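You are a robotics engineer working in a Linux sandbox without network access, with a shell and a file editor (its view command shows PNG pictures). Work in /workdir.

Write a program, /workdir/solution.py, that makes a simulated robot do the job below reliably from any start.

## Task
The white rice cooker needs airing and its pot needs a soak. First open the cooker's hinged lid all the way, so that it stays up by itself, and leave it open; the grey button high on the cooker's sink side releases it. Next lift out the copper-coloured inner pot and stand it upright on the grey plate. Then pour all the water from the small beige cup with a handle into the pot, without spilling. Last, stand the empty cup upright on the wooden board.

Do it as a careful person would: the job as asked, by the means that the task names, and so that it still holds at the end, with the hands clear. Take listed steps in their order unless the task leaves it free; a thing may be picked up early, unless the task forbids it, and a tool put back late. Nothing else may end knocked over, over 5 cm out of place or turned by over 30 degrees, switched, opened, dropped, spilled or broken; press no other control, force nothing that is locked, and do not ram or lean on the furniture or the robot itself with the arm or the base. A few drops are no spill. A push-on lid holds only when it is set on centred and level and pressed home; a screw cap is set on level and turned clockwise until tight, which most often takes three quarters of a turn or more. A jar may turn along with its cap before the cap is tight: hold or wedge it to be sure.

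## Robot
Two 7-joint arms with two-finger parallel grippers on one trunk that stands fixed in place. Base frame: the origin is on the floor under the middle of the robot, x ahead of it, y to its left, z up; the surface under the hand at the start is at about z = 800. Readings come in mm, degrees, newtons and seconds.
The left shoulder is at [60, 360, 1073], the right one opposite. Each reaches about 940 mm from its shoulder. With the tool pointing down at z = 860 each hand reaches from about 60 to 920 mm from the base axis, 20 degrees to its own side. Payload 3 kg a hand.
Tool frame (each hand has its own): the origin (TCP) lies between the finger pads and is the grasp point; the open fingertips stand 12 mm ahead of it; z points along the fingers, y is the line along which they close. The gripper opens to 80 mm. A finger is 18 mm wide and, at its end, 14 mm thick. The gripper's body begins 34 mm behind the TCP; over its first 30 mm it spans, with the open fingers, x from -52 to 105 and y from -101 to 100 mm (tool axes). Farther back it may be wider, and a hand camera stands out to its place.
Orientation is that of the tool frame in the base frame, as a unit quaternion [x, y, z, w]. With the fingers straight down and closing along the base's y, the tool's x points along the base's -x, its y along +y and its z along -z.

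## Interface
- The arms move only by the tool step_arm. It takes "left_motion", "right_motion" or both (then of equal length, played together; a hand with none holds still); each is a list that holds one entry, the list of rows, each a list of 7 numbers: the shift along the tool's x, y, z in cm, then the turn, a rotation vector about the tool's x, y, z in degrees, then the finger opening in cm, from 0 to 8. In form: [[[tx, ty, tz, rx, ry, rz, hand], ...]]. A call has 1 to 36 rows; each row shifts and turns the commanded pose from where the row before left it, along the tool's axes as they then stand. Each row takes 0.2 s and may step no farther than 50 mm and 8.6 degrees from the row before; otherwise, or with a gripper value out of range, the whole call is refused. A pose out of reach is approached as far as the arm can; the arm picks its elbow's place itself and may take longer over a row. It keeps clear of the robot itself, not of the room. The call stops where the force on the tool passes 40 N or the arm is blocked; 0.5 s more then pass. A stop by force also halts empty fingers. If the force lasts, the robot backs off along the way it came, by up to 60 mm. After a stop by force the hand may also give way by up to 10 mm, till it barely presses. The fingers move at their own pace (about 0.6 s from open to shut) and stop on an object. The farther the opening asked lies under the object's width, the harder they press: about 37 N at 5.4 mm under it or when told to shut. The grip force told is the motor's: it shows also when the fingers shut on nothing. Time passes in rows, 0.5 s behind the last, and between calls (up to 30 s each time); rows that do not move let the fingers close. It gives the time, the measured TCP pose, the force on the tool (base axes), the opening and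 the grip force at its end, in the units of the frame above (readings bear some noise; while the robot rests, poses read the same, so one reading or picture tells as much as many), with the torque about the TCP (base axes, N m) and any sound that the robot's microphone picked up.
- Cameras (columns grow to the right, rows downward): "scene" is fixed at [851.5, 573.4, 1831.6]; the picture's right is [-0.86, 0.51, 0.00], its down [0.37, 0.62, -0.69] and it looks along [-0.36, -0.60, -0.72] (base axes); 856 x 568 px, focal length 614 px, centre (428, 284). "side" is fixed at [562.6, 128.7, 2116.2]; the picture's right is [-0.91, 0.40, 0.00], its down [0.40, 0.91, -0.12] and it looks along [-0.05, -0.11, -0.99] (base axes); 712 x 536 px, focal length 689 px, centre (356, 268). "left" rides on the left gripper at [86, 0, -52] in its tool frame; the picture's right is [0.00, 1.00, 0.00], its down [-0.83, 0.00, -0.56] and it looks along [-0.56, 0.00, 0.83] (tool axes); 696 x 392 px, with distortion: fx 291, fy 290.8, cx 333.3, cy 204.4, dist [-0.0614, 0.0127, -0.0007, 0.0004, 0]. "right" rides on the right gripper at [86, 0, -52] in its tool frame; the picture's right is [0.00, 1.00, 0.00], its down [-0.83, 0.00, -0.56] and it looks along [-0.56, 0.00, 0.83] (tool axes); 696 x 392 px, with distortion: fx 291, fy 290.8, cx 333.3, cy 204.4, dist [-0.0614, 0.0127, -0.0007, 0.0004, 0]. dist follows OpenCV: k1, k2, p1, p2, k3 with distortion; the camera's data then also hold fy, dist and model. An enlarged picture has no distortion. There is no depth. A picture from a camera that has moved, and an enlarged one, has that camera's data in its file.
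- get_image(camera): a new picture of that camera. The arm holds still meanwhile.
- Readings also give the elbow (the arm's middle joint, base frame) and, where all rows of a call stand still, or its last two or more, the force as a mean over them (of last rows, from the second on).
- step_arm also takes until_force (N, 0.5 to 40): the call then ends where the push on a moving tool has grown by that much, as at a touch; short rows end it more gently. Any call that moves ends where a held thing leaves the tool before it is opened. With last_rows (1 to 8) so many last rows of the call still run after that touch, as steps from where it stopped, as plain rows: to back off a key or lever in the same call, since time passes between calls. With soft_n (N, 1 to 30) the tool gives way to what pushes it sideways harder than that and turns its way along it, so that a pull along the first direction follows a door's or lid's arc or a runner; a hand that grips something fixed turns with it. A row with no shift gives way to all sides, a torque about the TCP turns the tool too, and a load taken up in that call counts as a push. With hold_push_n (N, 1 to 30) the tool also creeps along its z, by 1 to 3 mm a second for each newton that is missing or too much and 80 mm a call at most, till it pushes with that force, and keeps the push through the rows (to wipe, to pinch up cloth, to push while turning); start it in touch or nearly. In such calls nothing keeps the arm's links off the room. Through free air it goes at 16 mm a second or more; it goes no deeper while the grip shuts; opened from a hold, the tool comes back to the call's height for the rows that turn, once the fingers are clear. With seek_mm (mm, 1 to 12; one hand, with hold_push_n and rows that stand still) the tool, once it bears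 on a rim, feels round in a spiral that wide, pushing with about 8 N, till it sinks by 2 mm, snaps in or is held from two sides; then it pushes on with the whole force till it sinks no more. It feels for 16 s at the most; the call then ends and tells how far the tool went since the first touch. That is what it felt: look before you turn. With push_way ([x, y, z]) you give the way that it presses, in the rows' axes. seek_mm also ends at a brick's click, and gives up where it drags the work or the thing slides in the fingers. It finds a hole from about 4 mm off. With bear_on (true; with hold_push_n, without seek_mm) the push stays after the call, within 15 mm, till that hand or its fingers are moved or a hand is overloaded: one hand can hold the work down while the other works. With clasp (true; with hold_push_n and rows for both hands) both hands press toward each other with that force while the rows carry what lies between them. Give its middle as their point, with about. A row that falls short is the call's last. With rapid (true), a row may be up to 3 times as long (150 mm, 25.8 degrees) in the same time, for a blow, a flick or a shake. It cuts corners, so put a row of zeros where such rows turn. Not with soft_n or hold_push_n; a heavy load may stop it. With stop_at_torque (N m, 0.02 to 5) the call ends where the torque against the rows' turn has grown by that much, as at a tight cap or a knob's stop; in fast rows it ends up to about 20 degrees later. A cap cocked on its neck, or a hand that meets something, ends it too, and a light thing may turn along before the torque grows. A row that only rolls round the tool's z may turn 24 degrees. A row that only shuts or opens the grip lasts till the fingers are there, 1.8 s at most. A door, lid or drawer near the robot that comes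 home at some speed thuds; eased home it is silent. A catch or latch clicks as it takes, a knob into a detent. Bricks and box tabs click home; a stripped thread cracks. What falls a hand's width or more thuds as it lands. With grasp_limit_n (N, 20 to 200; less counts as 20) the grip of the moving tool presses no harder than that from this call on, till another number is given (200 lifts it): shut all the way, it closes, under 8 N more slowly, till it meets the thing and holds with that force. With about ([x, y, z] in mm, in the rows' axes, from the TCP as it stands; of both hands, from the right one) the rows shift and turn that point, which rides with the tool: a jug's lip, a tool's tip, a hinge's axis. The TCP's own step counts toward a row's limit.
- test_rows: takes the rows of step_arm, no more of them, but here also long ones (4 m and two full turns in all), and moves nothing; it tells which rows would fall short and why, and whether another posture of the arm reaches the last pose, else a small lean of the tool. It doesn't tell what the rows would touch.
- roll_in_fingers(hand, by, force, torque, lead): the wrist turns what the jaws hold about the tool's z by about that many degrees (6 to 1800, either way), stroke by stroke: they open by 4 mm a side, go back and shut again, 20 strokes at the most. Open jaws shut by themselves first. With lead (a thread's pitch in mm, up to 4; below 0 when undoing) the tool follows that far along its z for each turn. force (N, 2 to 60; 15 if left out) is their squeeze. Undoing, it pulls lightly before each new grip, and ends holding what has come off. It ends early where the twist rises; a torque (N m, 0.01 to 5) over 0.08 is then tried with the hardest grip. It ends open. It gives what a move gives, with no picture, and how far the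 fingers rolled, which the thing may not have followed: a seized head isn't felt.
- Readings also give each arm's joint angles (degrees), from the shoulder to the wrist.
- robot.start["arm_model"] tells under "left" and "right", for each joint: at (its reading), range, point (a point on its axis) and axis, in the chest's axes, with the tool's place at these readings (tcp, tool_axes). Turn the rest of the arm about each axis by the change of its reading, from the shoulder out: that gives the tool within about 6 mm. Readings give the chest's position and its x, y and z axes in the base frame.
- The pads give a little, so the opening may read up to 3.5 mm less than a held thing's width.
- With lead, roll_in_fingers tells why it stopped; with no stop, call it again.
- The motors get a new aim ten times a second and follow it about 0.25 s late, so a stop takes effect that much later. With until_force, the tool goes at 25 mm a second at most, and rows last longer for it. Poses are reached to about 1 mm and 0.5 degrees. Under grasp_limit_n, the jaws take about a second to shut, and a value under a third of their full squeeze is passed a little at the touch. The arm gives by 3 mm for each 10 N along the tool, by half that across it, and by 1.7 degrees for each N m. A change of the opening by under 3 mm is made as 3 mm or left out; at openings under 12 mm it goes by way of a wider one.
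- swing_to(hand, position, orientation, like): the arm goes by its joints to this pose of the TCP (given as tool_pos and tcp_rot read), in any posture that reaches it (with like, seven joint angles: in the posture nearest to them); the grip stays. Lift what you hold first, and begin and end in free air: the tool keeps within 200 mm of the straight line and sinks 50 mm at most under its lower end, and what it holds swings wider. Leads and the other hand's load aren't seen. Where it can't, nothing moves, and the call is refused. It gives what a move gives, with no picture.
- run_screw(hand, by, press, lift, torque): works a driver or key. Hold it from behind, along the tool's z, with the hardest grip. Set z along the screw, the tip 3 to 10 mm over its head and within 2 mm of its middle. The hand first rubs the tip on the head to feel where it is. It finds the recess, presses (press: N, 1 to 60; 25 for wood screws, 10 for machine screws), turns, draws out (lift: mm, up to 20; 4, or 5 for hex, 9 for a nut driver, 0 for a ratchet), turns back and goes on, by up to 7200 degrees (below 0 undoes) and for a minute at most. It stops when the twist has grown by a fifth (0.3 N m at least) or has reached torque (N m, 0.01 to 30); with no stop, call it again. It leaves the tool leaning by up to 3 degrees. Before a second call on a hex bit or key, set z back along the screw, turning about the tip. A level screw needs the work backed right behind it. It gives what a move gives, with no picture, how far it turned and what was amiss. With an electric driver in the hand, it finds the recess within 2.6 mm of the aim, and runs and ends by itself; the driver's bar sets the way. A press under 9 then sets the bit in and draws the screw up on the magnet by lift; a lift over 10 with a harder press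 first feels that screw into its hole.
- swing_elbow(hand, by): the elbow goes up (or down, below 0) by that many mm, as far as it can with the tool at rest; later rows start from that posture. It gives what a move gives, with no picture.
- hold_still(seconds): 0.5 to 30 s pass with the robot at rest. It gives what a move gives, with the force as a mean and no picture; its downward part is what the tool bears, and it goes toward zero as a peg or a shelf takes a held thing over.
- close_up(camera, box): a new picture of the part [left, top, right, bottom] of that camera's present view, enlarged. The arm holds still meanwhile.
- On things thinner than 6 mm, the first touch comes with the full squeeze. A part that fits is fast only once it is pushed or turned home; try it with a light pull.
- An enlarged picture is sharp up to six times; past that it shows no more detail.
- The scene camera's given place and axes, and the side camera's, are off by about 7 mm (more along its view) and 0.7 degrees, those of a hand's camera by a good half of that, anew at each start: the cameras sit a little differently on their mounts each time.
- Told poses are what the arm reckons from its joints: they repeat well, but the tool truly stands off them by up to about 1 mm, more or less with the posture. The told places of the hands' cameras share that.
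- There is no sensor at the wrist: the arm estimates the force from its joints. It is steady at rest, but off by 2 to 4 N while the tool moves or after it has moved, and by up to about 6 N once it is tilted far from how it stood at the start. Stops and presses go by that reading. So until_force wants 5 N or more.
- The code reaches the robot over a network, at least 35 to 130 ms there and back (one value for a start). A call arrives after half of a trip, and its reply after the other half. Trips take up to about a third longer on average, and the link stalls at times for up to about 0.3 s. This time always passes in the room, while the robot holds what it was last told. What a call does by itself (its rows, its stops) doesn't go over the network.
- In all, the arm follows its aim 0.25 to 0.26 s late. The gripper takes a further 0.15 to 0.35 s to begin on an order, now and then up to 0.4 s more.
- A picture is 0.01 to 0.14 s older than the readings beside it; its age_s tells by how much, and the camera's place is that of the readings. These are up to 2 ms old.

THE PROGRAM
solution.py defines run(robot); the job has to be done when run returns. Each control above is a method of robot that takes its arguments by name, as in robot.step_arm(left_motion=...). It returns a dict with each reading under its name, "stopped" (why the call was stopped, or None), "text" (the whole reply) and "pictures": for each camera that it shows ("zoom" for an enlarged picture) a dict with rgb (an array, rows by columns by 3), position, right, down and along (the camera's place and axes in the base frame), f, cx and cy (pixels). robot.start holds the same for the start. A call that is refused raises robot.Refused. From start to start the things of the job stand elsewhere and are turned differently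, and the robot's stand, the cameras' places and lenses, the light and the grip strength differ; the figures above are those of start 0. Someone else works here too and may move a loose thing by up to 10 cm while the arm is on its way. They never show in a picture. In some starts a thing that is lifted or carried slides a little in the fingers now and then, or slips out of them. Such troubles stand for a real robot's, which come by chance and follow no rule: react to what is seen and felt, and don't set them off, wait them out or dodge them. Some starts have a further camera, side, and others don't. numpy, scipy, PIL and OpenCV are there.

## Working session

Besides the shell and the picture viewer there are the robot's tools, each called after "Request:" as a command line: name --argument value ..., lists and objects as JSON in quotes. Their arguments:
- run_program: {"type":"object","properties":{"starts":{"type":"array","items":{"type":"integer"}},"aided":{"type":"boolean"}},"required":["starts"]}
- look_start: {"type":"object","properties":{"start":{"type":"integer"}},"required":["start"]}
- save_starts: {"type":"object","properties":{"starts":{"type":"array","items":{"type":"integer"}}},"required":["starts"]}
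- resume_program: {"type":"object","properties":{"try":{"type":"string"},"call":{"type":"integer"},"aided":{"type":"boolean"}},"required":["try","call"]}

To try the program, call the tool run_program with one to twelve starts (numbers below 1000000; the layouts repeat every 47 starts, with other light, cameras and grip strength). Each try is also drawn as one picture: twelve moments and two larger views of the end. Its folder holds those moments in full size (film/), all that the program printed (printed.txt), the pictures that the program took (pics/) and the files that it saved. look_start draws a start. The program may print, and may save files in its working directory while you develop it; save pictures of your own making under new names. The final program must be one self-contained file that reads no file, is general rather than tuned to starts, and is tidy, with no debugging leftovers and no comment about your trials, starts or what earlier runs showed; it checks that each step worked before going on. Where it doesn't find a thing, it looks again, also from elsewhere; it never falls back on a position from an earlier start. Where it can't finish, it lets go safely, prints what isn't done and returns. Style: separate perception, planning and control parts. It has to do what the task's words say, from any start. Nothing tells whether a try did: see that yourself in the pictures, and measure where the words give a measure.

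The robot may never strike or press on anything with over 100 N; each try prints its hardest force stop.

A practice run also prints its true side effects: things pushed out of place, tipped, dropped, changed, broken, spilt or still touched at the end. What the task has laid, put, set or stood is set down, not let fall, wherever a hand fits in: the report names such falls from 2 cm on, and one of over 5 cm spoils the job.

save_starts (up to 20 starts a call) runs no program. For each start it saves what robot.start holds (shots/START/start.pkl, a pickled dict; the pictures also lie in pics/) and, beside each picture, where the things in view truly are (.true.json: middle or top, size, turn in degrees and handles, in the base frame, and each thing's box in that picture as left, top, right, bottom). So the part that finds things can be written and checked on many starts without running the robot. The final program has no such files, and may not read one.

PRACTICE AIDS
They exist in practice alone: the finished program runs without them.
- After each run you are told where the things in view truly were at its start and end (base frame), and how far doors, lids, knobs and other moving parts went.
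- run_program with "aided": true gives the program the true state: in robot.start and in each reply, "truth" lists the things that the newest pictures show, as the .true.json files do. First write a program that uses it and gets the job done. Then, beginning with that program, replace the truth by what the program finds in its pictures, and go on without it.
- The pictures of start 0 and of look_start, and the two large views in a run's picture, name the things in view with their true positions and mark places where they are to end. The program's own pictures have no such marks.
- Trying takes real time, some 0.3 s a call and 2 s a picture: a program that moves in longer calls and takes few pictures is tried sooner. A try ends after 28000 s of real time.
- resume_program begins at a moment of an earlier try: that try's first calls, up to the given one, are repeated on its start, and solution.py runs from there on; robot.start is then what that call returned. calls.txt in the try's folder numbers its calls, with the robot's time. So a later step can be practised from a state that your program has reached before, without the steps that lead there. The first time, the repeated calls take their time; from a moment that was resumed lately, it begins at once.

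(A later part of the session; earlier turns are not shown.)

```bash
cd /workdir && sed -n 1,290p src/d_ctl.py
```

```text
# ======================================================================================
# Control
# ======================================================================================
Pace = namedtuple("Pace", "mm degrees eased")        # mean step of a row
FREE, NEAR = Pace(42, 7.5, False), Pace(16, 4, False)
LOADED, GENTLE = Pace(15, 4.5, True), Pace(5, 2.5, True)
FEELING, CREEPING = Pace(5, 2, False), Pace(1.5, 1, False)
TIPPING, RIGHTING = Pace(8, 3.2, False), Pace(16, 6, False)
MAX_ROWS = 36


def rows_between(poses, opening):
    rows = []
    for a, b in zip(poses, poses[1:]):
        spin = np.degrees(Rotation.from_matrix(a.R.T @ b.R).as_rotvec())
        rows.append([float(v) for v in (*(a.R.T @ (b.p - a.p) / 10), *spin, opening / 10)])
    return rows


def paced(poses, pace):
    """A path as runs of poses, one run for a call and one step of it for a row."""
    steps = [max(gap / pace.mm, angle / pace.degrees, 1e-3) for gap, angle in map(pose_gap, poses, poses[1:])]
    run = np.concatenate([[0], np.cumsum(steps)])
    places, rotations = stacked(poses)
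    blend = Slerp(run, Rotation.from_matrix(rotations))
    calls = int(np.ceil(run[-1] / MAX_ROWS))
    t = np.linspace(0, 1, max(int(np.ceil(run[-1] / calls)), 4 if pace.eased else 1) + 1)
    if pace.eased:
        t = (1 - np.cos(np.pi * t)) / 2
    for call in range(calls):
        at = np.minimum((call + t) / calls, 1) * run[-1]
        yield list(map(Pose, np.column_stack([np.interp(at, run, axis) for axis in places.T]), blend(at).as_matrix()))


Hold = namedtuple("Hold", "name least_width most_width")
RIM_PINCH, FLANGE_PINCH, WALL_GRIP = Hold("pot", 7, 16), Hold("pot", 1.5, 11), Hold("pot", 0.8, 6)
CUP_GRIP = Hold("cup", 56, 72)


class Arm:
    """One arm with its gripper and camera."""

    def __init__(self, robot, side, readings):
        self.robot, self.side, self.readings = robot, side, readings
        self.model = ArmModel(robot.start, side)
        self.opening = self.loose_opening = min(self.width, 80.0)
        self.held = None
        self.lens = None

    @property
    def pose(self):
        return Pose(np.array(self.readings[self.side + "_tool_pos"], float),
                    Rotation.from_quat(self.readings[self.side + "_tcp_rot"]).as_matrix())

    @property
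    def joints(self):
        return np.radians(self.readings[self.side + "_joint angles"])

    @property
    def width(self):
        return self.readings[self.side + "_gripper_width"]

    def heard(self, sound):
        return any(sound in line for line in self.readings["text"].splitlines() if "heard" in line)

    def _step(self, rows, **options):
        self.readings.update(self.robot.step_arm(**{self.side + "_motion": [rows]}, **options))
        stopped = self.readings["stopped"]
        if self.held and ("left the tool" in (stopped or "") or self.width < self.held.least_width):
            name = self.held.name
            self.release()
            raise Trouble(f"the {name} slipped out of the {self.side} hand")
        return stopped

    def _play(self, poses, pace, **options):
        for run in paced([self.pose, *poses], pace):
            stopped = self._step(rows_between(run, self.opening), **options)
            if stopped:
                return stopped
        return None

    def reaches(self, poses):
        rows = rows_between([self.pose, *poses], self.opening)
        return "every row is in reach" in self.robot.test_rows(**{self.side + "_motion": [rows]})["text"]

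    def first_reachable(self, options, path=lambda option: option):
        for option in options[:12]:
            if self.reaches(path(option)):
                return option
        raise Trouble(f"the {self.side} arm has no way to where it is needed")

    def follow(self, poses, pace):
        stopped = self._play(poses, pace)
        gap, angle = pose_gap(self.pose, poses[-1])
        if stopped or gap > 12 or angle > 5:
            raise Trouble(f"the {self.side} hand did not get where it was sent ({stopped or 'out of reach'})")

    def swing(self, pose, posture):
        self.readings.update(self.robot.swing_to(hand=self.side, position=pose.p.tolist(), like=posture,
                                                 orientation=Rotation.from_matrix(pose.R).as_quat().tolist()))

    def move(self, pose, pace=NEAR):
        self.follow([pose], pace)

    def shift(self, by, pace=NEAR):
        self.move(shifted(self.pose, by), pace)

    def feel(self, pose, pace=CREEPING, force=6):
        """Go toward a pose; tell whether a touch ended the move."""
        return bool(self._play([pose], pace, until_force=force))

    def wait(self, seconds):
        self._step([[0, 0, 0, 0, 0, 0, self.opening / 10]] * round(seconds / 0.2))

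    def set_fingers(self, opening):
        self.held = None
        if opening != self.opening:
            self.opening = opening
            self.wait(0.4)

    def grasp(self, hold):
        self.loose_opening = self.opening
        self.set_fingers(0)
        if not hold.least_width <= self.width <= hold.most_width:
            self.release()
            raise Trouble(f"the {self.side} hand has no proper hold of the {hold.name}")
        self.held = hold

    def release(self):
        self.set_fingers(self.loose_opening)

    def set_down(self, depth, pace=CREEPING):
        """Lower what is held, by depth at most, till it rests; then let go and rise."""
        if not self.feel(shifted(self.pose, -depth * UP), pace):
            raise Trouble(f"the {self.held.name} met nothing to stand on")
        self.release()
        self.shift(70 * UP, FEELING)

    def look(self):
        picture = self.robot.get_image(camera=self.side)["pictures"][self.side]
        return View(picture, self.lens)


def seen(found, what):
    if found is None:
        raise Trouble(f"{what} is not to be seen")
    return found


POT_HOVER, CUP_HOVER = 70.0, 85.0
CENTRED = 25.0                  # how far off the middle of plate or board a thing may stand
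MAX_FAILURES = 5                # of one step


class Job:
    """The steps of the job, and what is known about the things."""

    def __init__(self, robot):
        self.robot = robot
        readings = dict(robot.start)
        self.arms = self.left, self.right = Arm(robot, "left", readings), Arm(robot, "right", readings)
        self.cooker = self.plate = self.pot = self.cup = self.board = None
        self.handle = None          # of the held cup: its bearing from the hand's yaw
        self.pot_in_cooker = True
        self.lid_open = self.pot_on_plate = self.poured = self.cup_on_board = self.reviewed = False

    # ---- the order of the steps ------------------------------------------------------
    def next_step(self):
        if not self.lid_open:
            return self.open_lid if self.cooker else self.survey
        if self.pot_in_cooker:
            return self.lift_pot
        if not self.pot_on_plate:
            return self.stand_pot if self.left.held else self.take_pot
        if self.right.held:
            return self.stand_cup if self.poured else self.pour
        if not (self.poured and self.cup_on_board):
            return self.take_cup
        return None if self.reviewed else self.review

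    def undone(self):
        parts = ((self.lid_open, "opening the lid"), (self.pot_on_plate, "standing the pot on the plate"),
                 (self.poured, "pouring the water into the pot"), (self.cup_on_board, "standing the cup on the board"))
        return [words for done, words in parts if not done]

    def work(self):
        """Do step after step, taking up again what goes wrong, and end with both hands clear."""
        failures = Counter()
        while (step := self.next_step()) and failures[step] < MAX_FAILURES:
            if not self.attempt(step):
                failures[step] += 1
                for arm in sorted(self.arms, key=lambda arm: bool(arm.held)):
                    if self.pot_in_cooker or not arm.held:
                        self.attempt(self.withdraw, arm)
        for arm in self.arms:
            self.attempt(self.withdraw, arm)
            if not arm.held:
                self.attempt(self.park, arm)

    def attempt(self, action, *arguments):
        try:
            action(*arguments)
        except (Trouble, self.robot.Refused) as trouble:
            print(f"Trouble: {trouble}.")
            return False
        return True

    def withdraw(self, arm):
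        """Set down what a hand holds, and take the hand out from among the things."""
        if arm.held is CUP_GRIP:
            self.carry_cup(self.cup.rim)
        if arm.held:
            if arm.feel(shifted(arm.pose, -350 * UP), FEELING):
                arm.release()
        for _ in range(2):
            hand = arm.pose.p + HAND_POINTS @ arm.pose.R.T
            if not arm.held and self.planner(arm).room.clearance(hand).min() < 30:
                arm.feel(shifted(arm.pose, -60 * arm.pose.R[:, 2]), FEELING, force=12)

    # ---- moving and looking ----------------------------------------------------------
    def planner(self, arm, handled=None):
        """A planner that keeps the arm off everything known but the thing that it is to handle."""
        other = self.right if arm is self.left else self.left
        pot, cup = (None if thing is handled else thing for thing in (self.pot, self.cup))
        room = furnished_room(self.cooker, self.plate, pot, cup, arm_balls(other.model, other.joints))
        return Planner(arm.model, arm.joints, arm.pose, room)

    def travel(self, arm, goal, then=()):
        gap, angle = pose_gap(arm.pose, goal)
        if gap > 4 or angle > 2:
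            routes = self.planner(arm).routes(goal, then)
            arm.follow(arm.first_reachable(routes, lambda route: [*route, *then]), FREE)

    def park(self, arm):
        self.travel(arm, survey_pose(arm.side))

    def look_at(self, arm, target, distance, find, bearings=range(0, 360, 45), elevations=(85, 72, 60)):
        """What find sees of a target, from up to three different places."""
        tried = []
        for pose in self.planner(arm).looks(target, distance, bearings, elevations):
            if len(tried) < 3 and all(np.linalg.norm(pose.p - other) > 0.3 * distance for other in tried):
                tried.append(pose.p)
                self.travel(arm, pose)
                found = find(arm.look())
                if found is not None:
                    return found
        return None

    def search(self, find, height, *arms):
        """Look for a thing all over the counter from above; failing that, over its parts from nearer by."""
        middle, reach = work_area(self.cooker)

        def anywhere(view):
            return find(view, at_height(middle, height), reach)

        for arm in arms:
            self.park(arm)
            found = anywhere(arm.look())
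            if found is not None:
                return found
        for y in (0, -300, 300):
            found = self.look_at(arms[0], middle + [0, y, 0], 450, anywhere)
            if found is not None:
                return found
        return None

    def survey(self):
        """Calibrate the hand cameras and find the cooker."""
        for arm in self.arms:
            picture = self.robot.start["pictures"][arm.side]
            arm.lens = arm.lens or calibrate(View(picture), arm.width)
            self.cooker = self.cooker or find_cooker(View(picture, arm.lens))
        for arm in self.arms:
            if arm.lens is None:
                self.park(arm)
                arm.lens = calibrate(arm.look(), arm.width)
        self.cooker = self.cooker or self.look_at(self.left, COOKER_REGION, 520, find_cooker, (150, 170, 190), (50, 40))
        seen(self.cooker, "the cooker")

    # ---- the lid ---------------------------------------------------------------------
    def open_lid(self):
        """Press the button, unless that is done, and see that the lid has sprung up all the way."""
        if not self.cooker.open:
            self.press_button()
        self.watch()
        angle = find_lid_angle(self.right.look(), self.cooker)
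        self.lid_open = angle is not None and angle > LID_OPEN - 5
        self.cooker = self.cooker._replace(open=self.lid_open)
        if not self.lid_open:
            raise Trouble("the lid does not stand fully open")
```

```bash
cd /workdir && sed -n 290,560p src/d_ctl.py; cat dev/dbg.py; cat mk.sh
```

```text
            raise Trouble("the lid does not stand fully open")

    def press_button(self):
        left = self.left
        left.set_fingers(0)
        self.travel(left, front_view_pose(self.cooker))
        for gap in (45, 8):
            self.cooker = seen(self.find_button(), "the cooker's button")
            left.move(button_pose(self.cooker, gap))
        for depth, force in ((BUTTON_TRAVEL + 1, 9), (BUTTON_TRAVEL + 4, 11), (BUTTON_TRAVEL + 7, 13)):
            left.feel(button_pose(self.cooker, -depth), force=force)
            if left.heard("click"):
                break
        left.follow([button_pose(self.cooker, 50), front_view_pose(self.cooker)], NEAR)

    def find_button(self):
        """The cooker, placed by its front; if that does not show, from a little farther off."""
        for aside in (0, -60, 60):
            if aside:
                self.travel(self.left, front_view_pose(self.cooker, aside))
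            cooker = find_front(self.left.look(), self.cooker)
            if cooker:
                return cooker
        return None

    def watch(self):
        right, goal = self.right, watch_pose(self.cooker)
        if pose_gap(right.pose, goal)[1] > 25:
            self.park(right)
            right.swing(shifted(goal, HELPING_START), HELPING_POSTURE)
        right.move(goal, FREE)

    # ---- the pot ---------------------------------------------------------------------
    def lift_pot(self):
        """Take the pot by its wall and lift it clear of the cooker.

        In the cooker only the edge of its flange can be pinched. So the left hand raises the pot by
        that, and the right hand holds it for a moment while the left takes a firm grip lower down.
        """
        left, right = self.arms
        left_side, right_side = handover_sides(self.cooker)
        left.set_fingers(30)
        right.set_fingers(26)
        self.pot = None
        self.watch()
        self.travel(left, rim_pose(seated_pot(self.cooker), left_side, RIM_PINCH_R, 120))
        self.pot = find_seated_pot(left.look(), self.cooker, MOVED_REACH)
        if self.pot is None:
            self.pot_in_cooker = False
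            raise Trouble("the pot is not to be seen in the cooker")
        self.cooker = self.cooker._replace(centre=at_height(self.pot.rim, DECK_Z))
        left.follow([rim_pose(self.pot, left_side, RIM_PINCH_R, height) for height in (60, 20)], NEAR)
        left.feel(rim_pose(self.pot, left_side, RIM_PINCH_R, 1))
        left.grasp(RIM_PINCH)
        pinch = self.pot.rim + RIM_PINCH_R * heading(left_side) + POT_RAISE * UP
        self.move_pot([shifted(left.pose, POT_RAISE * UP)], GENTLE)
        self.pot = seen(find_held_pot(right.look(), self.pot, pinch), "the raised pot")

        before, astride = helping_poses(self.cooker, self.pot)
        right.move(before)
        right.feel(astride, FEELING)
        right.grasp(FLANGE_PINCH)
        left.release()
        left.feel(Pose(at_height(left.pose.p - 6 * heading(left_side), DECK_Z + FINGERTIP + 4), left.pose.R), FEELING)
        left.grasp(WALL_GRIP)
        right.release()
        right.follow([shifted(right.pose, 40 * heading(right_side)), watch_pose(self.cooker)], NEAR)

        self.pot = Pot(left.pose.p + POT_GRIP_DEPTH * UP - 89 * heading(left_side), UP)
        self.pot = seen(self.find_gripped_pot(right.look()), "the pot in the hand")
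        self.steer_pot(at_height(self.cooker.centre, self.pot.rim[2] + 5))
        self.steer_pot(at_height(self.cooker.centre, DECK_Z + POT_HEIGHT + 25))
        self.pot_in_cooker = False

    def take_pot(self):
        """Pick up the pot from wherever on the counter it stands."""
        left = self.left
        left.set_fingers(44)
        self.right.set_fingers(80)
        self.park(self.right)
        self.pot = self.search(lambda *where: find_resting_pot(*where, 5), STANDING_RIM_Z - 5, left, self.right)
        if self.pot is None:
            self.pot_in_cooker = True
            raise Trouble("the pot is not to be seen on the counter")
        side = plan_pot_grasps(self.planner(left, self.pot), self.pot, POT_HOVER)[0]
        self.travel(left, rim_pose(self.pot, side, POT_GRIP_R, POT_HOVER + 50))
        self.pot = seen(find_resting_pot(left.look(), self.pot.rim, MOVED_REACH, 5), "the pot")
        left.follow([rim_pose(self.pot, side, POT_GRIP_R, height) for height in (POT_HOVER, 30)], NEAR)
        if left.feel(rim_pose(self.pot, side, POT_GRIP_R, -POT_GRIP_DEPTH), FEELING):
            raise Trouble("the fingers met the pot")
        left.grasp(WALL_GRIP)
        self.steer_pot(at_height(self.pot.rim, POT_CARRY_Z))

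    def find_gripped_pot(self, view):
        return find_held_pot(view, self.pot, self.left.pose.p + POT_GRIP_DEPTH * UP)

    def steer_pot(self, rim):
        """Bring the held pot upright, with its rim's middle at that place."""
        upright = turned(self.left.pose, self.pot.rim, swing(self.pot.axis, UP))
        self.move_pot([shifted(upright, rim - self.pot.rim)], GENTLE)

    def move_pot(self, poses, pace):
        before = self.left.pose
        try:
            self.left.follow(poses, pace)
        finally:
            spin = self.left.pose.R @ before.R.T
            self.pot = Pot(self.left.pose.p + spin @ (self.pot.rim - before.p), spin @ self.pot.axis)

    def look_at_plate(self, find_pot):
        """The pot and the plate under it, seen from the side."""
        return self.look_at(self.right, self.plate + 70 * UP, 430,
                            lambda view: find_pot_and_plate(view, find_pot(view), self.plate),
                            range(-130, -50, 15), (33, 40))

    def stand_pot(self):
        left, right = self.arms
        right.set_fingers(80)
        if self.plate is None:
            self.plate = seen(self.search(lambda view, *where: find_plate(view.without(*pot_body(self.pot)), *where),
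                                          PLATE_Z, right), "the plate")
            middle, reach = work_area(self.cooker)
            self.cup = self.cup or find_cup(right.look(), middle + CUP_HEIGHT * UP, reach)
        for _ in range(3):
            if level_distance(self.pot.rim, self.plate) > CENTRED:
                paths = plan_pot_carry(self.planner(left, self.pot), self.pot, self.cooker, self.plate)
                self.move_pot(left.first_reachable(paths), LOADED)
            found, self.plate = self.look_at_plate(self.find_gripped_pot), None
            self.pot, self.plate = seen(found, "the plate under the pot")
            if level_distance(self.pot.rim, self.plate) <= CENTRED:
                break
        else:
            raise Trouble("the pot does not come over the plate")
        self.steer_pot(at_height(self.plate, STANDING_RIM_Z + 16))
        left.set_down(36)
        self.pot = Pot(at_height(self.plate, STANDING_RIM_Z), UP)
        self.park(left)
        self.check_pot()

    def check_pot(self):
        self.pot_on_plate = False
        found = self.look_at_plate(lambda view: find_resting_pot(view, self.pot.rim, MOVED_REACH))
        self.pot, self.plate = seen(found, "the pot on the plate")
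        if level_distance(self.pot.rim, self.plate) > CENTRED:
            raise Trouble("the pot stands off the plate's middle")
        self.pot_on_plate = True

    # ---- the cup ---------------------------------------------------------------------
    def take_cup(self):
        right = self.right
        right.set_fingers(80)
        self.cup_on_board = False
        self.board = seen(self.board or self.search(find_board, BOARD_Z, right), "the board")
        near = seen(self.cup or self.search(find_cup, COUNTER_Z + CUP_HEIGHT, right, self.left), "the cup").rim

        def with_handle(view):
            cup = find_cup_on_something(view, near, MOVED_REACH)
            return cup if cup and cup.handle is not None else None

        self.cup = self.look_at(right, near, 260, with_handle)
        cup = seen(self.cup, "the cup")
        yaws = plan_cup_grasps(self.planner(right, cup), cup, CUP_HOVER)
        self.travel(right, cup_pose(cup.rim + CUP_HOVER * UP, yaws[0]), [cup_pose(cup.rim, yaws[0])])
        yaw = yaws[0]
        close = find_cup(right.look(), cup.rim, 12)
        if close is None or level_distance(close.rim, cup.rim) > 8:
            raise Trouble("the cup has moved")
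        right.move(cup_pose(close.rim + 40 * UP, yaw))
        if right.feel(cup_pose(close.rim, yaw), FEELING):
            raise Trouble("the fingers met the cup")
        right.grasp(CUP_GRIP)
        self.handle = cup.handle - yaw
        right.shift(30 * UP, GENTLE)

    def look_past_cup(self):
        rim, yaw = cup_in_hand(self.right.pose)
        return self.right.look().without(*cup_body(Cup(rim, yaw + self.handle)))

    def find_pot_under_cup(self):
        def find(view):
            return find_resting_pot(view, self.pot.rim, MOVED_REACH)

        pot = find(self.look_past_cup()) or self.look_at(self.left, self.pot.rim, 400, find, range(60, 150, 20), (40, 50))
        self.park(self.left)
        return pot

    def pour(self):
        right = self.right
        for _ in range(3):
            pours = plan_pours(self.planner(right, self.cup), self.pot, self.handle)
            pour = right.first_reachable(pours, lambda option: option.carry + option.tipping)
            right.follow(pour.carry, LOADED)
            expected = self.pot.rim
            self.pot = seen(self.find_pot_under_cup(), "the pot")
            if level_distance(self.pot.rim, expected) < CENTRED:
                break
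        else:
            raise Trouble("the cup does not come over the pot")
        poses = tipping(self.pot, pour.offset, pour.yaw, pour.toward, self.handle)
        right.move(poses[0], GENTLE)
        try:
            right.follow(poses[1:], TIPPING)
            right.wait(2.0)
            self.poured = True
        finally:
            if right.held:
                reached = np.argmin([pose_gap(right.pose, pose)[1] for pose in poses])
                right.follow(poses[reached::-1], RIGHTING)

    def carry_cup(self, rim):
        """Bring the held cup to hang a little above where its rim is to be."""
        right = self.right
        right.follow(right.first_reachable(plan_cup_carry(self.planner(right, self.cup), self.pot, rim)), LOADED)
        above = cup_pose(rim + 45 * UP, cup_in_hand(right.pose)[1])
        if pose_gap(right.pose, above)[0] > 10:
            right.move(above, LOADED)

    def stand_cup(self):
        right, spot = self.right, self.board.centre
        for _ in range(3):
            self.carry_cup(spot + CUP_HEIGHT * UP)
            self.board = seen(find_board(self.look_past_cup(), spot, MOVED_REACH)
                              or self.search(find_board, BOARD_Z, self.left), "the board")
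            if level_distance(spot_on_board(self.board, spot), spot) < CENTRED:
                break
            spot = self.board.centre
        else:
            raise Trouble("the cup does not come over the board")
        rim = spot_on_board(self.board, spot) + CUP_HEIGHT * UP
        right.move(cup_pose(rim + 18 * UP, cup_in_hand(right.pose)[1]), GENTLE)
        right.set_down(32)
        self.cup = Cup(rim, None)
        self.check_cup()

    def check_cup(self):
        def cup_board_and_water(view):
            cup = find_cup_on_something(view, self.cup.rim, MOVED_REACH)
            board = cup and find_board(view.without(*cup_body(cup)), cup.rim, MOVED_REACH + 60)
            return board and (cup, board, holds_water(view, cup))

        found = self.look_at(self.right, self.cup.rim, 260, cup_board_and_water)
        self.cup, self.board, water = seen(found, "the cup on the board")
        self.poured = not water
        self.cup_on_board = level_distance(self.cup.rim, spot_on_board(self.board, self.cup.rim)) < CENTRED
        if water or not self.cup_on_board:
            raise Trouble("water is left in the cup" if water else "the cup stands off the board's middle")

    def review(self):
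        """See that the pot still stands where it was put."""
        self.park(self.right)
        self.park(self.left)
        pot = find_resting_pot(self.left.look(), self.pot.rim, MOVED_REACH)
        if pot is None or level_distance(pot.rim, self.plate) > CENTRED:
            self.check_pot()
        self.reviewed = True


def run(robot):
    job = Job(robot)
    job.work()
    undone = job.undone()
    print(f"Not done: {', '.join(undone)}." if undone else "Done.")


# ---------------------------------------------------------------- dev only
import pickle as _pk, time as _tm, traceback as _tb
np.set_printoptions(precision=1, suppress=True, linewidth=220)
_log = open('log.txt', 'w', buffering=1)
_print = print
def print(*a):
    _print(*a, file=_log)
    if a and str(a[0]).startswith(('!!', 'Not done', 'Done', 'Trouble')): _print(*a)
_S = {'truth': {}, 'n': 0, 'pic': None, 'depth': 0}
def _fmt(v):
    if isinstance(v, tuple): return '(' + ' '.join(_fmt(x) for x in v) + ')'
    if isinstance(v, np.ndarray): return str(np.round(v, 3).tolist()) if np.abs(v).max() <= 1.001 else str(np.round(v, 1).tolist())
    if isinstance(v, float): return '%.1f' % v
    return str(v)
def _tr(name):
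    t = _S['truth'].get(name)
    if not t: return '-'
    c = np.array(t['centre'])
    if name == 'cup': c = c - 15 * heading(t['yaw'])
    return '%s yaw %s tilt %s now %s' % (_fmt(c), t.get('yaw'), t.get('tilt'), t.get('now'))
class _Robot:
    def __init__(s, r): s._r = r; s.start = r.start; s.Refused = r.Refused; s._note(r.start)
    def _note(s, rep):
        for t in rep.get('truth', []) or []: _S['truth'][t['name']] = t
    def __getattr__(s, k):
        f = getattr(s._r, k)
        def g(**kw):
            rep = f(**kw); s._note(rep)
            if k == 'test_rows' and 'every row' not in rep['text']: print('    TEST', rep['text'][:200].replace('\n', ' '))
            if k in ('step_arm', 'swing_to'):
                side = 'left' if 'left_motion' in kw else 'right'
                heard = [l for l in rep['text'].split('\n') if 'heard' in l]
                print('  %5.1f %s %2d p%s w%.1f F%s q%s %s %s' % (rep['time'], side[0], len(kw.get(side + '_motion', [[]])[0]), np.array(rep[side + '_tool_pos']), rep[side + '_gripper_width'],
                      np.round(rep[side + '_wrist_force']).astype(int), np.round(rep[side + '_joint angles']).astype(int), (rep['stopped'] or '')[:75], heard or ''))
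                if rep[side + '_grip_force'] > 10 and rep[side + '_gripper_width'] > .5 and _S['truth']:
                    w = 'cup' if rep[side + '_gripper_width'] > 40 else 'inner pot'; t = _S['truth'].get(w)
                    rel = t and (np.array(t['centre']) - rep[side + '_tool_pos']) @ Rotation.from_quat(rep[side + '_tcp_rot']).as_matrix()
                    print('          held', _tr(w), 'in tool', rel)
            return rep
        return g
_vi = View.__init__
def _vinit(s, picture, lens=None):
    _vi(s, picture, lens); s.picture = picture; s.lens = lens
View.__init__ = _vinit
def _wrap(name, what):
    f = globals()[name]
    def g(view, *a):
        if _S['depth']: return f(view, *a)
        _S['depth'] += 1; t = _tm.time(); DBG.clear()
        try: r = f(view, *a)
        finally: _S['depth'] -= 1
        _S['n'] += 1
        print('SEE %d %s -> %s | true %s (%.1fs) %s' % (_S['n'], name, _fmt(r) if name != 'calibrate' else (r and r.shift), _tr(what), _tm.time() - t, np.round(np.hstack([np.ravel(x) for x in DBG] or [0]).astype(float), 2).tolist()))
        pl = lambda v: (type(v).__name__, tuple(v)) if hasattr(v, '_fields') else v
        _pk.dump(dict(name=name, picture=view.picture, lens=view.lens and tuple(view.lens), args=[pl(x) for x in a], result=pl(r), blank=np.packbits(np.isnan(view.colour[..., 0])), truth=dict(_S['truth'])), open('see_%02d_%s.pkl' % (_S['n'], name), 'wb'))
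        t = _S['truth'].get(what)
        if t:
            c = np.array(t['centre']); got = r[0] if isinstance(r, tuple) else r
            if what == 'cup': c = c - 15 * heading(t['yaw'])
            if name not in ('holds_water', 'find_lid_angle', 'find_cooker', 'find_front', 'calibrate'):
                if got is None: print('!! MISSED', _S['n'], name)
                elif level_distance(got, c) > 15: print('!! WRONG', _S['n'], name, _fmt(got - c))
        return r
    globals()[name] = g
for _n, _w in dict(calibrate='', find_cooker='rice cooker lid', find_front='rice cooker lid', find_lid_angle='rice cooker lid', find_resting_pot='inner pot', find_held_pot='inner pot',
                   find_plate='side plate', find_cup='cup', find_board='wooden board', holds_water='cup', find_seated_pot='inner pot', find_cup_on_something='cup').items():
    if _n in globals(): _wrap(_n, _w)
def _wrapm(name):
    f = getattr(Job, name)
    def g(s, *a, **k):
        print('==', name)
        return f(s, *a, **k)
    setattr(Job, name, g)
for _n in [n for n in vars(Job) if not n.startswith('_') and n not in ('planner', 'travel', 'park', 'watch', 'move_pot', 'look_at', 'steer_pot', 'attempt', 'next_step', 'undone', 'work', 'find_gripped_pot', 'look_past_cup', 'look_at_plate', 'find_button') and callable(getattr(Job, n))]: _wrapm(_n)
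_run = run
def run(robot):
    try: _run(_Robot(robot))
    except Trouble: pass
    except Exception: _tb.print_exc(file=__import__('sys').stdout)
#!/bin/bash
cd /workdir; cat src/a_head.py src/b_see.py src/c_plan.py src/d_ctl.py > solution.py
[ "$1" = dbg ] && cat dev/dbg.py >> solution.py
python3 -c "import ast;ast.parse(open('/workdir/solution.py').read())"
```

```bash
cd /workdir && ./mk.sh dbg && ls runs | tail -5
```

```text
025_start51
025_start52
025_start55
025_start64
026_start47
```

Request:
run_program --starts '[55,102,53,54,56,57]' --aided true

```text
start 55: the program ran to its end; ended at 187 s after 97 calls; force stops 0; side effects: none; picture: runs/027_start55/film.png
truly, at the start (base frame, mm): rice cooker lid middle [767.0, 60.0, 1016.0], turned to 1.5 degrees (shut 0.0, open 86.0); side plate middle [308.0, 109.0, 810.0], turned -7.0 degrees; cup middle [271.0, -107.0, 834.0], turned 24.0 degrees; wooden board middle [560.0, -392.0, 806.0], turned -142.0 degrees
truly, at the end (base frame, mm): rice cooker lid middle [789.0, -79.0, 1121.0], turned to 86.0 degrees (shut 0.0, open 86.0); inner pot middle [309.0, 106.0, 871.0], turned -18.0 degrees; side plate middle [307.0, 108.0, 810.0], turned -6.0 degrees; cup middle [552.0, -411.0, 846.0], turned -104.0 degrees; wooden board middle [560.0, -392.0, 806.0], turned -142.0 degrees
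truly, parts that move: rice cooker lid turns from 0 (shut) to 86 (open) degrees: 1.5 at the start, 1.5 to 86 on the way, 86 at the end; lid release button slides from 0 (shut) to 5 (open) mm: -0 at the start, -0 to 3.1 on the way, -0 at the end; cook lever slides from 0 (shut) to 14 (open) mm: -0 at the start, -0 to -0 on the way, -0 at the end; tap knob turns from 0 (shut) to 180 (open) degrees: 0 at the start, 0 to 0 on the way, 0 at the end; soap pump slides from 0 (shut) to 16 (open) mm: -0 at the start, -0 to -0 on the way, -0 at the end; right soap box clip turns from 0 (shut) to 90 (open) degrees: 60 at the start, 60 to 60 on the way, 60 at the end; stove knob turns from 0 (shut) to 160 (open) degrees: 0 at the start, 0 to 0 on the way, 0 at the end; pot sensor slides from 0 (shut) to 5 (open) mm: -0 at the start, -0 to -0 on the way, -0 at the end
!! MISSED 19 find_resting_pot
Done.

start 102: the program ran to its end; ended at 205 s after 104 calls; force stops 0; side effects: spilled 12 ml or g; something was spilt; picture: runs/027_start102/film.png
truly, at the start (base frame, mm): rice cooker lid middle [767.0, 60.0, 1016.0], turned to 1.5 degrees (shut 0.0, open 86.0); side plate middle [308.0, 109.0, 810.0], turned -7.0 degrees; cup middle [271.0, -107.0, 834.0], turned 24.0 degrees; wooden board middle [560.0, -392.0, 806.0], turned -142.0 degrees
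truly, at the end (base frame, mm): rice cooker lid middle [789.0, -79.0, 1121.0], turned to 86.0 degrees (shut 0.0, open 86.0); inner pot middle [309.0, 108.0, 871.0], turned -18.0 degrees; side plate middle [307.0, 108.0, 810.0], turned -5.0 degrees; cup middle [546.0, -397.0, 846.0], turned -155.0 degrees; wooden board middle [560.0, -392.0, 806.0], turned -142.0 degrees
truly, parts that move: rice cooker lid turns from 0 (shut) to 86 (open) degrees: 1.5 at the start, 1.5 to 86 on the way, 86 at the end; lid release button slides from 0 (shut) to 5 (open) mm: -0 at the start, -0 to 3.7 on the way, -0 at the end; cook lever slides from 0 (shut) to 14 (open) mm: -0 at the start, -0 to -0 on the way, -0 at the end; tap knob turns from 0 (shut) to 180 (open) degrees: 0 at the start, 0 to 0 on the way, 0 at the end; soap pump slides from 0 (shut) to 16 (open) mm: -0 at the start, -0 to -0 on the way, -0 at the end; right soap box clip turns from 0 (shut) to 90 (open) degrees: 60 at the start, 60 to 60 on the way, 60 at the end; stove knob turns from 0 (shut) to 160 (open) degrees: 0 at the start, 0 to 0 on the way, 0 at the end
Trouble: the cup slipped out of the right hand.
Done.

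start 53: the program ran to its end; ended at 183 s after 90 calls; force stops 0; side effects: none; picture: runs/027_start53/film.png
truly, at the start (base frame, mm): rice cooker lid middle [817.0, 110.0, 1016.0], turned to 1.5 degrees (shut 0.0, open 86.0); side plate middle [380.0, 95.0, 810.0], turned -98.0 degrees; cup middle [356.0, -216.0, 834.0], turned 166.0 degrees; wooden board middle [556.0, -371.0, 806.0], turned -175.0 degrees
truly, at the end (base frame, mm): rice cooker lid middle [839.0, -29.0, 1121.0], turned to 86.0 degrees (shut 0.0, open 86.0); inner pot middle [379.0, 92.0, 870.0], turned -154.0 degrees; side plate middle [380.0, 93.0, 810.0], turned -98.0 degrees; cup middle [569.0, -369.0, 846.0], turned 34.0 degrees; wooden board middle [556.0, -371.0, 806.0], turned -175.0 degrees
truly, parts that move: rice cooker lid turns from 0 (shut) to 86 (open) degrees: 1.5 at the start, 1.5 to 86 on the way, 86 at the end; lid release button slides from 0 (shut) to 5 (open) mm: -0 at the start, -0 to 2.8 on the way, -0 at the end; cook lever slides from 0 (shut) to 14 (open) mm: -0 at the start, -0 to -0 on the way, -0 at the end; tap knob turns from 0 (shut) to 180 (open) degrees: 0 at the start, 0 to 0 on the way, 0 at the end; soap pump slides from 0 (shut) to 16 (open) mm: -0 at the start, -0 to -0 on the way, -0 at the end; right soap box clip turns from 0 (shut) to 90 (open) degrees: 60 at the start, 60 to 60 on the way, 60 at the end; stove knob turns from 0 (shut) to 160 (open) degrees: 0 at the start, 0 to 0 on the way, 0 at the end
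Done.

start 54: the program ran to its end; ended at 194 s after 92 calls; force stops 0; side effects: none; picture: runs/027_start54/film.png
truly, at the start (base frame, mm): rice cooker lid middle [767.0, 110.0, 1016.0], turned to 1.5 degrees (shut 0.0, open 86.0); side plate middle [350.0, 369.0, 810.0], turned 168.0 degrees; cup middle [379.0, -147.0, 834.0], turned -176.0 degrees; wooden board middle [467.0, -357.0, 809.0], turned -49.0 degrees
truly, at the end (base frame, mm): rice cooker lid middle [789.0, -29.0, 1121.0], turned to 86.0 degrees (shut 0.0, open 86.0); inner pot middle [348.0, 367.0, 871.0], turned 117.0 degrees; side plate middle [351.0, 367.0, 810.0], turned 166.0 degrees; cup middle [454.0, -357.0, 849.0], turned -164.0 degrees; wooden board middle [467.0, -357.0, 809.0], turned -49.0 degrees
truly, parts that move: rice cooker lid turns from 0 (shut) to 86 (open) degrees: 1.5 at the start, 1.5 to 86 on the way, 86 at the end; lid release button slides from 0 (shut) to 5 (open) mm: -0 at the start, -0 to 2.6 on the way, -0 at the end; cook lever slides from 0 (shut) to 14 (open) mm: -0 at the start, -0 to -0 on the way, -0 at the end; tap knob turns from 0 (shut) to 180 (open) degrees: 0 at the start, 0 to 0 on the way, 0 at the end; soap pump slides from 0 (shut) to 16 (open) mm: -0 at the start, -0 to -0 on the way, -0 at the end; right soap box clip turns from 0 (shut) to 90 (open) degrees: 60 at the start, 60 to 60 on the way, 60 at the end; stove knob turns from 0 (shut) to 160 (open) degrees: 0 at the start, 0 to 0 on the way, 0 at the end
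Done.

start 56: the program ran to its end; ended at 202 s after 97 calls; force stops 0; side effects: none; picture: runs/027_start56/film.png
truly, at the start (base frame, mm): rice cooker lid middle [767.0, 110.0, 1016.0], turned to 1.5 degrees (shut 0.0, open 86.0); side plate middle [326.0, 321.0, 810.0], turned 166.0 degrees; cup middle [369.0, -77.0, 834.0], turned -9.0 degrees; wooden board middle [547.0, -323.0, 806.0], turned 170.0 degrees
truly, at the end (base frame, mm): rice cooker lid middle [789.0, -29.0, 1121.0], turned to 86.0 degrees (shut 0.0, open 86.0); inner pot middle [322.0, 321.0, 871.0], turned 132.0 degrees; side plate middle [326.0, 321.0, 810.0], turned 166.0 degrees; cup middle [543.0, -338.0, 846.0], turned -88.0 degrees; wooden board middle [547.0, -323.0, 806.0], turned 170.0 degrees
truly, parts that move: rice cooker lid turns from 0 (shut) to 86 (open) degrees: 1.5 at the start, 1.5 to 86 on the way, 86 at the end; lid release button slides from 0 (shut) to 5 (open) mm: -0 at the start, -0 to 4.1 on the way, -0 at the end; cook lever slides from 0 (shut) to 14 (open) mm: -0 at the start, -0 to -0 on the way, -0 at the end; tap knob turns from 0 (shut) to 180 (open) degrees: 0 at the start, 0 to 0 on the way, 0 at the end; soap pump slides from 0 (shut) to 16 (open) mm: -0 at the start, -0 to -0 on the way, -0 at the end; right soap box clip turns from 0 (shut) to 90 (open) degrees: 60 at the start, 60 to 60 on the way, 60 at the end; stove knob turns from 0 (shut) to 160 (open) degrees: 0 at the start, 0 to 0 on the way, 0 at the end
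!! MISSED 19 find_resting_pot
Done.

start 57: the program ran to its end; ended at 184 s after 92 calls; force stops 1, the hardest at 40 N; side effects: none; picture: runs/027_start57/film.png
truly, at the start (base frame, mm): rice cooker lid middle [767.0, 110.0, 1016.0], turned to 1.5 degrees (shut 0.0, open 86.0); side plate middle [355.0, 180.0, 810.0], turned -90.0 degrees; cup middle [399.0, -276.0, 834.0], turned 136.0 degrees; wooden board middle [580.0, -339.0, 809.0], turned -82.0 degrees
truly, at the end (base frame, mm): rice cooker lid middle [789.0, -28.0, 1121.0], turned to 86.0 degrees (shut 0.0, open 86.0); inner pot middle [356.0, 180.0, 870.0], turned 102.0 degrees; side plate middle [356.0, 180.0, 810.0], turned -91.0 degrees; cup middle [603.0, -354.0, 849.0], turned -40.0 degrees; wooden board middle [579.0, -339.0, 809.0], turned -82.0 degrees
truly, parts that move: rice cooker lid turns from 0 (shut) to 86 (open) degrees: 1.5 at the start, 1.5 to 86 on the way, 86 at the end; lid release button slides from 0 (shut) to 5 (open) mm: -0 at the start, -0 to 4 on the way, -0 at the end; cook lever slides from 0 (shut) to 14 (open) mm: -0 at the start, -0 to -0 on the way, -0 at the end; tap knob turns from 0 (shut) to 180 (open) degrees: 0 at the start, 0 to 0 on the way, 0 at the end; soap pump slides from 0 (shut) to 16 (open) mm: -0 at the start, -0 to -0 on the way, -0 at the end; right soap box clip turns from 0 (shut) to 90 (open) degrees: 60 at the start, 60 to 60 on the way, 60 at the end; stove knob turns from 0 (shut) to 160 (open) degrees: 0 at the start, 0 to 0 on the way, 0 at the end
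Done.
```

```bash
cd /workdir && grep -n "take_cup" runs/027_start102/log.txt | head; awk '/== take_cup/{f=1} f' runs/027_start102/log.txt | cut -c1-260 | head -90
```

```text
73:== take_cup
93:== take_cup
== take_cup
== search
  119.0 r  9 p[ 452.3 -259.7 1308.1] w79.6 F[-2  2 -2] q[ 52  -1 -41  83   7 132  15]  
SEE 16 find_board -> ([558.0, -388.0, 812.0] 39) | true [560.0, -392.0, 806.0] yaw -142.0 tilt 0 now None (0.2s) [0.94, 0.06, 0.0]
  121.9 r  9 p[ 295.4 -128.6 1037.3] w79.6 F[-2  0 -2] q[ 62 -22 -28 144  14  81  31]  
SEE 17 find_cup_on_something -> ([256.0, -113.5, 868.0] 24.0) | true [257.3, -113.1, 834.0] yaw 24.0 tilt 0 now None (0.2s) [0.93, 1.0, 0.65, 0.16, 0.83, 0.88]
  127.7 r 24 p[ 258.7 -112.4  941.4] w79.6 F[-2  2 -2] q[  97  -26  -57  155    0   62 -134]  
SEE 18 find_cup -> ([257.0, -113.5, 868.0] 24.0) | true [257.3, -113.1, 834.0] yaw 24.0 tilt 0 now None (0.1s) [0.73, 1.0, 0.73, 1.0, 0.36]
  129.0 r  3 p[ 259.6 -113.3  897.1] w79.6 F[-1  1 -1] q[ 104  -18  -65  157    4   54 -140]  
  131.3 r  9 p[ 258.2 -114.   856.1] w79.6 F[-1  1 -1] q[ 121   -4  -80  156   20   49 -154]  
  133.2 r  2 p[ 258.6 -113.7  856.3] w68.0 F[-1  1  0] q[ 122   -4  -80  156   21   50 -155]  
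          held [257.3, -114.1, 834.0] yaw 24.0 tilt 0 now None in tool [21.9 -5.8 13. ]
  135.5 r  6 p[ 258.1 -113.4  886.3] w67.0 F[-2  2 -4] q[ 108  -16  -68  157    7   52 -142]  
          held [252.6, -113.1, 839.0] yaw 16.0 tilt 0 now None in tool [31.4 -4.5 36.5]
== pour
  138.1 r 24 p[ 258.5 -114.5  953.4] w0.0 F[-2  1 -3] q[  88  -32  -52  160    2   56 -118] stopped in row 8 (right hand): the held thing left the tool; the commanded  
  139.8 r  2 p[ 258.7 -114.3  953.6] w79.6 F[-2  1 -3] q[  88  -32  -52  160    2   56 -118]  
Trouble: the cup slipped out of the right hand.
== withdraw
== withdraw
== take_cup
  143.4 r 14 p[ 236.8  -94.3 1039.2] w79.6 F[-1 -1 -1] q[ 72 -32  -1 155 -28  73 -52]  
SEE 19 find_cup_on_something -> ([245.5, -156.5, 868.0] 16.0) | true [244.4, -154.6, 834.0] yaw 14.0 tilt 0 now None (0.1s) [0.88, 0.83, 0.47, 0.15, 0.78, 0.65]
  147.1 r 14 p[ 246.5 -156.   942.1] w79.6 F[-2  0 -2] q[  87  -22  -42  155  -10   72 -164]  
SEE 20 find_cup -> ([244.5, -155.5, 868.0] 16.0) | true [244.4, -154.6, 834.0] yaw 14.0 tilt 0 now None (0.0s) [0.7, 1.0, 0.7, 1.0, 0.3]
  148.4 r  3 p[ 246.4 -153.8  895.8] w79.6 F[-2  0 -2] q[  89  -13  -45  157   -6   63 -168]  
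  150.6 r  8 p[ 246.  -154.7  856.9] w79.6 F[-3  0 -2] q[  91   -4  -46  158    0   55 -174]  
  152.0 r  2 p[ 245.9 -154.8  856.9] w68.8 F[-3  1 -2] q[  91   -4  -46  158    0   55 -174]  
          held [245.4, -155.6, 834.0] yaw 14.0 tilt 0 now None in tool [22.4  6.9 13.5]
  153.7 r  6 p[ 245.9 -154.5  886.7] w68.8 F[-2  0 -5] q[  89  -11  -44  157   -5   61 -169]  
          held [245.4, -155.6, 864.0] yaw 14.0 tilt 0 now None in tool [22.1  7.1 13.4]
== pour
  161.2 r 32 p[ 289.1   97.8 1018.9] w68.8 F[-1  0 -2] q[ 73 -10  -8 149  28  13 -41]  
          held [289.8, 99.1, 996.0] yaw -126.0 tilt 0 now None in tool [22.   6.1 13.7]
== find_pot_under_cup
SEE 21 find_resting_pot -> ([309.9, 107.4, 930.1] [0.0, 0.0, 1.0]) | true [309.0, 108.0, 871.0] yaw -18.0 tilt 1 now None (0.2s) [0.26, 1.0]
  163.3 r  6 p[294.   92.9 990.4] w68.8 F[-1  1 -1] q[ 77  -7 -11 149  38  10 -50]  
          held [294.8, 94.1, 967.0] yaw -126.0 tilt 0 now None in tool [22.3  6.  14.1]
  170.9 r 35 p[ 323.   117.2 1035.1] w68.4 F[-6  1 -6] q[ 51  53  -8  60  49 145   0]  
          held [298.0, 104.0, 1055.0] yaw 4.0 tilt 110 now None in tool [21.2  6.3 12.4]
  173.4 r 10 p[ 323.2  117.2 1035.1] w68.4 F[-6  1 -6] q[ 51  53  -8  60  49 145   0]  
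          held [298.0, 103.0, 1055.0] yaw 4.0 tilt 110 now None in tool [21.8  5.6 12.9]
  177.8 r 19 p[294.2  93.7 990.6] w68.4 F[ 0  1 -2] q[ 76  -7 -10 149  36  10 -49]  
          held [294.8, 94.1, 968.0] yaw -126.0 tilt 0 now None in tool [22.5  6.1 13.1]
== stand_cup
== carry_cup
  182.8 r 21 p[ 422.3 -144.3  980.2] w68.4 F[-1  1  2] q[ 61 -24 -33 164  23  13 -59]  
          held [422.7, -143.6, 958.0] yaw -141.0 tilt 0 now None in tool [22.1  6.5 12.9]
  187.6 r 21 p[ 555.3 -390.5  905.4] w68.4 F[0 0 1] q[  96  -20 -103  147   28   15  -87]  
          held [556.7, -389.9, 883.0] yaw -156.0 tilt 0 now None in tool [21.7  5.9 13.4]
SEE 22 find_board -> ([560.0, -390.0, 812.0] 39) | true [560.0, -392.0, 806.0] yaw -142.0 tilt 0 now None (0.1s) [0.23, 0.01, 0.0]
  189.1 r  4 p[ 558.8 -392.3  887.1] w68.4 F[1 0 1] q[ 102  -23 -110  146   25   12  -87]  
          held [559.7, -391.9, 865.0] yaw -156.0 tilt 0 now None in tool [21.9  6.2 12.9]
  192.6 r 22 p[ 558.8 -391.5  868.3] w68.4 F[0 0 2] q[ 107  -26 -115  146   23    9  -87] stopped in row 15 (right hand): the force on the tool changed by as much as 
          held [559.6, -390.7, 846.0] yaw -155.0 tilt 0 now None in tool [21.9  6.3 13.1]
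  194.0 r  2 p[ 558.8 -391.5  868.3] w79.9 F[1 0 1] q[ 107  -26 -115  146   23    9  -87]  
  197.4 r 14 p[ 558.7 -391.8  937.3] w79.9 F[0 1 1] q[ 84 -16 -91 146  29  20 -86]  
== check_cup
  201.4 r 16 p[ 538.7 -359.3 1049.8] w79.9 F[-2 -2  0] q[ 31 -13 -22 139 -45  56 -66]  
SEE 23 find_cup_on_something -> ([560.3, -392.2, 880.0] 206.0) | true [559.6, -390.7, 846.0] yaw -155.0 tilt 0 now None (0.2s) [0.96, 1.0, 0.57, 0.29, 1.0, 1.0]
SEE 24 find_board -> ([558.3, -394.2, 812.0] 39) | true [560.0, -392.0, 806.0] yaw -142.0 tilt 0 now None (0.1s) [0.71, 0.05, 0.0]
SEE 25 holds_water -> False | true [559.6, -390.7, 846.0] yaw -155.0 tilt 0 now None (0.0s) [0.0]
== review
  205.4 r 15 p[ 451.2 -260.1 1308.5] w79.9 F[-3  1 -2] q[ 26  -1 -15  83   7 132  14]  
SEE 26 find_resting_pot -> ([305.1, 107.8, 929.5] [0.0, 0.0, 1.0]) | true [309.0, 108.0, 871.0] yaw -18.0 tilt 1 now None (0.2s) [0.62, 1.0]
== withdraw
== withdraw
Done.
```

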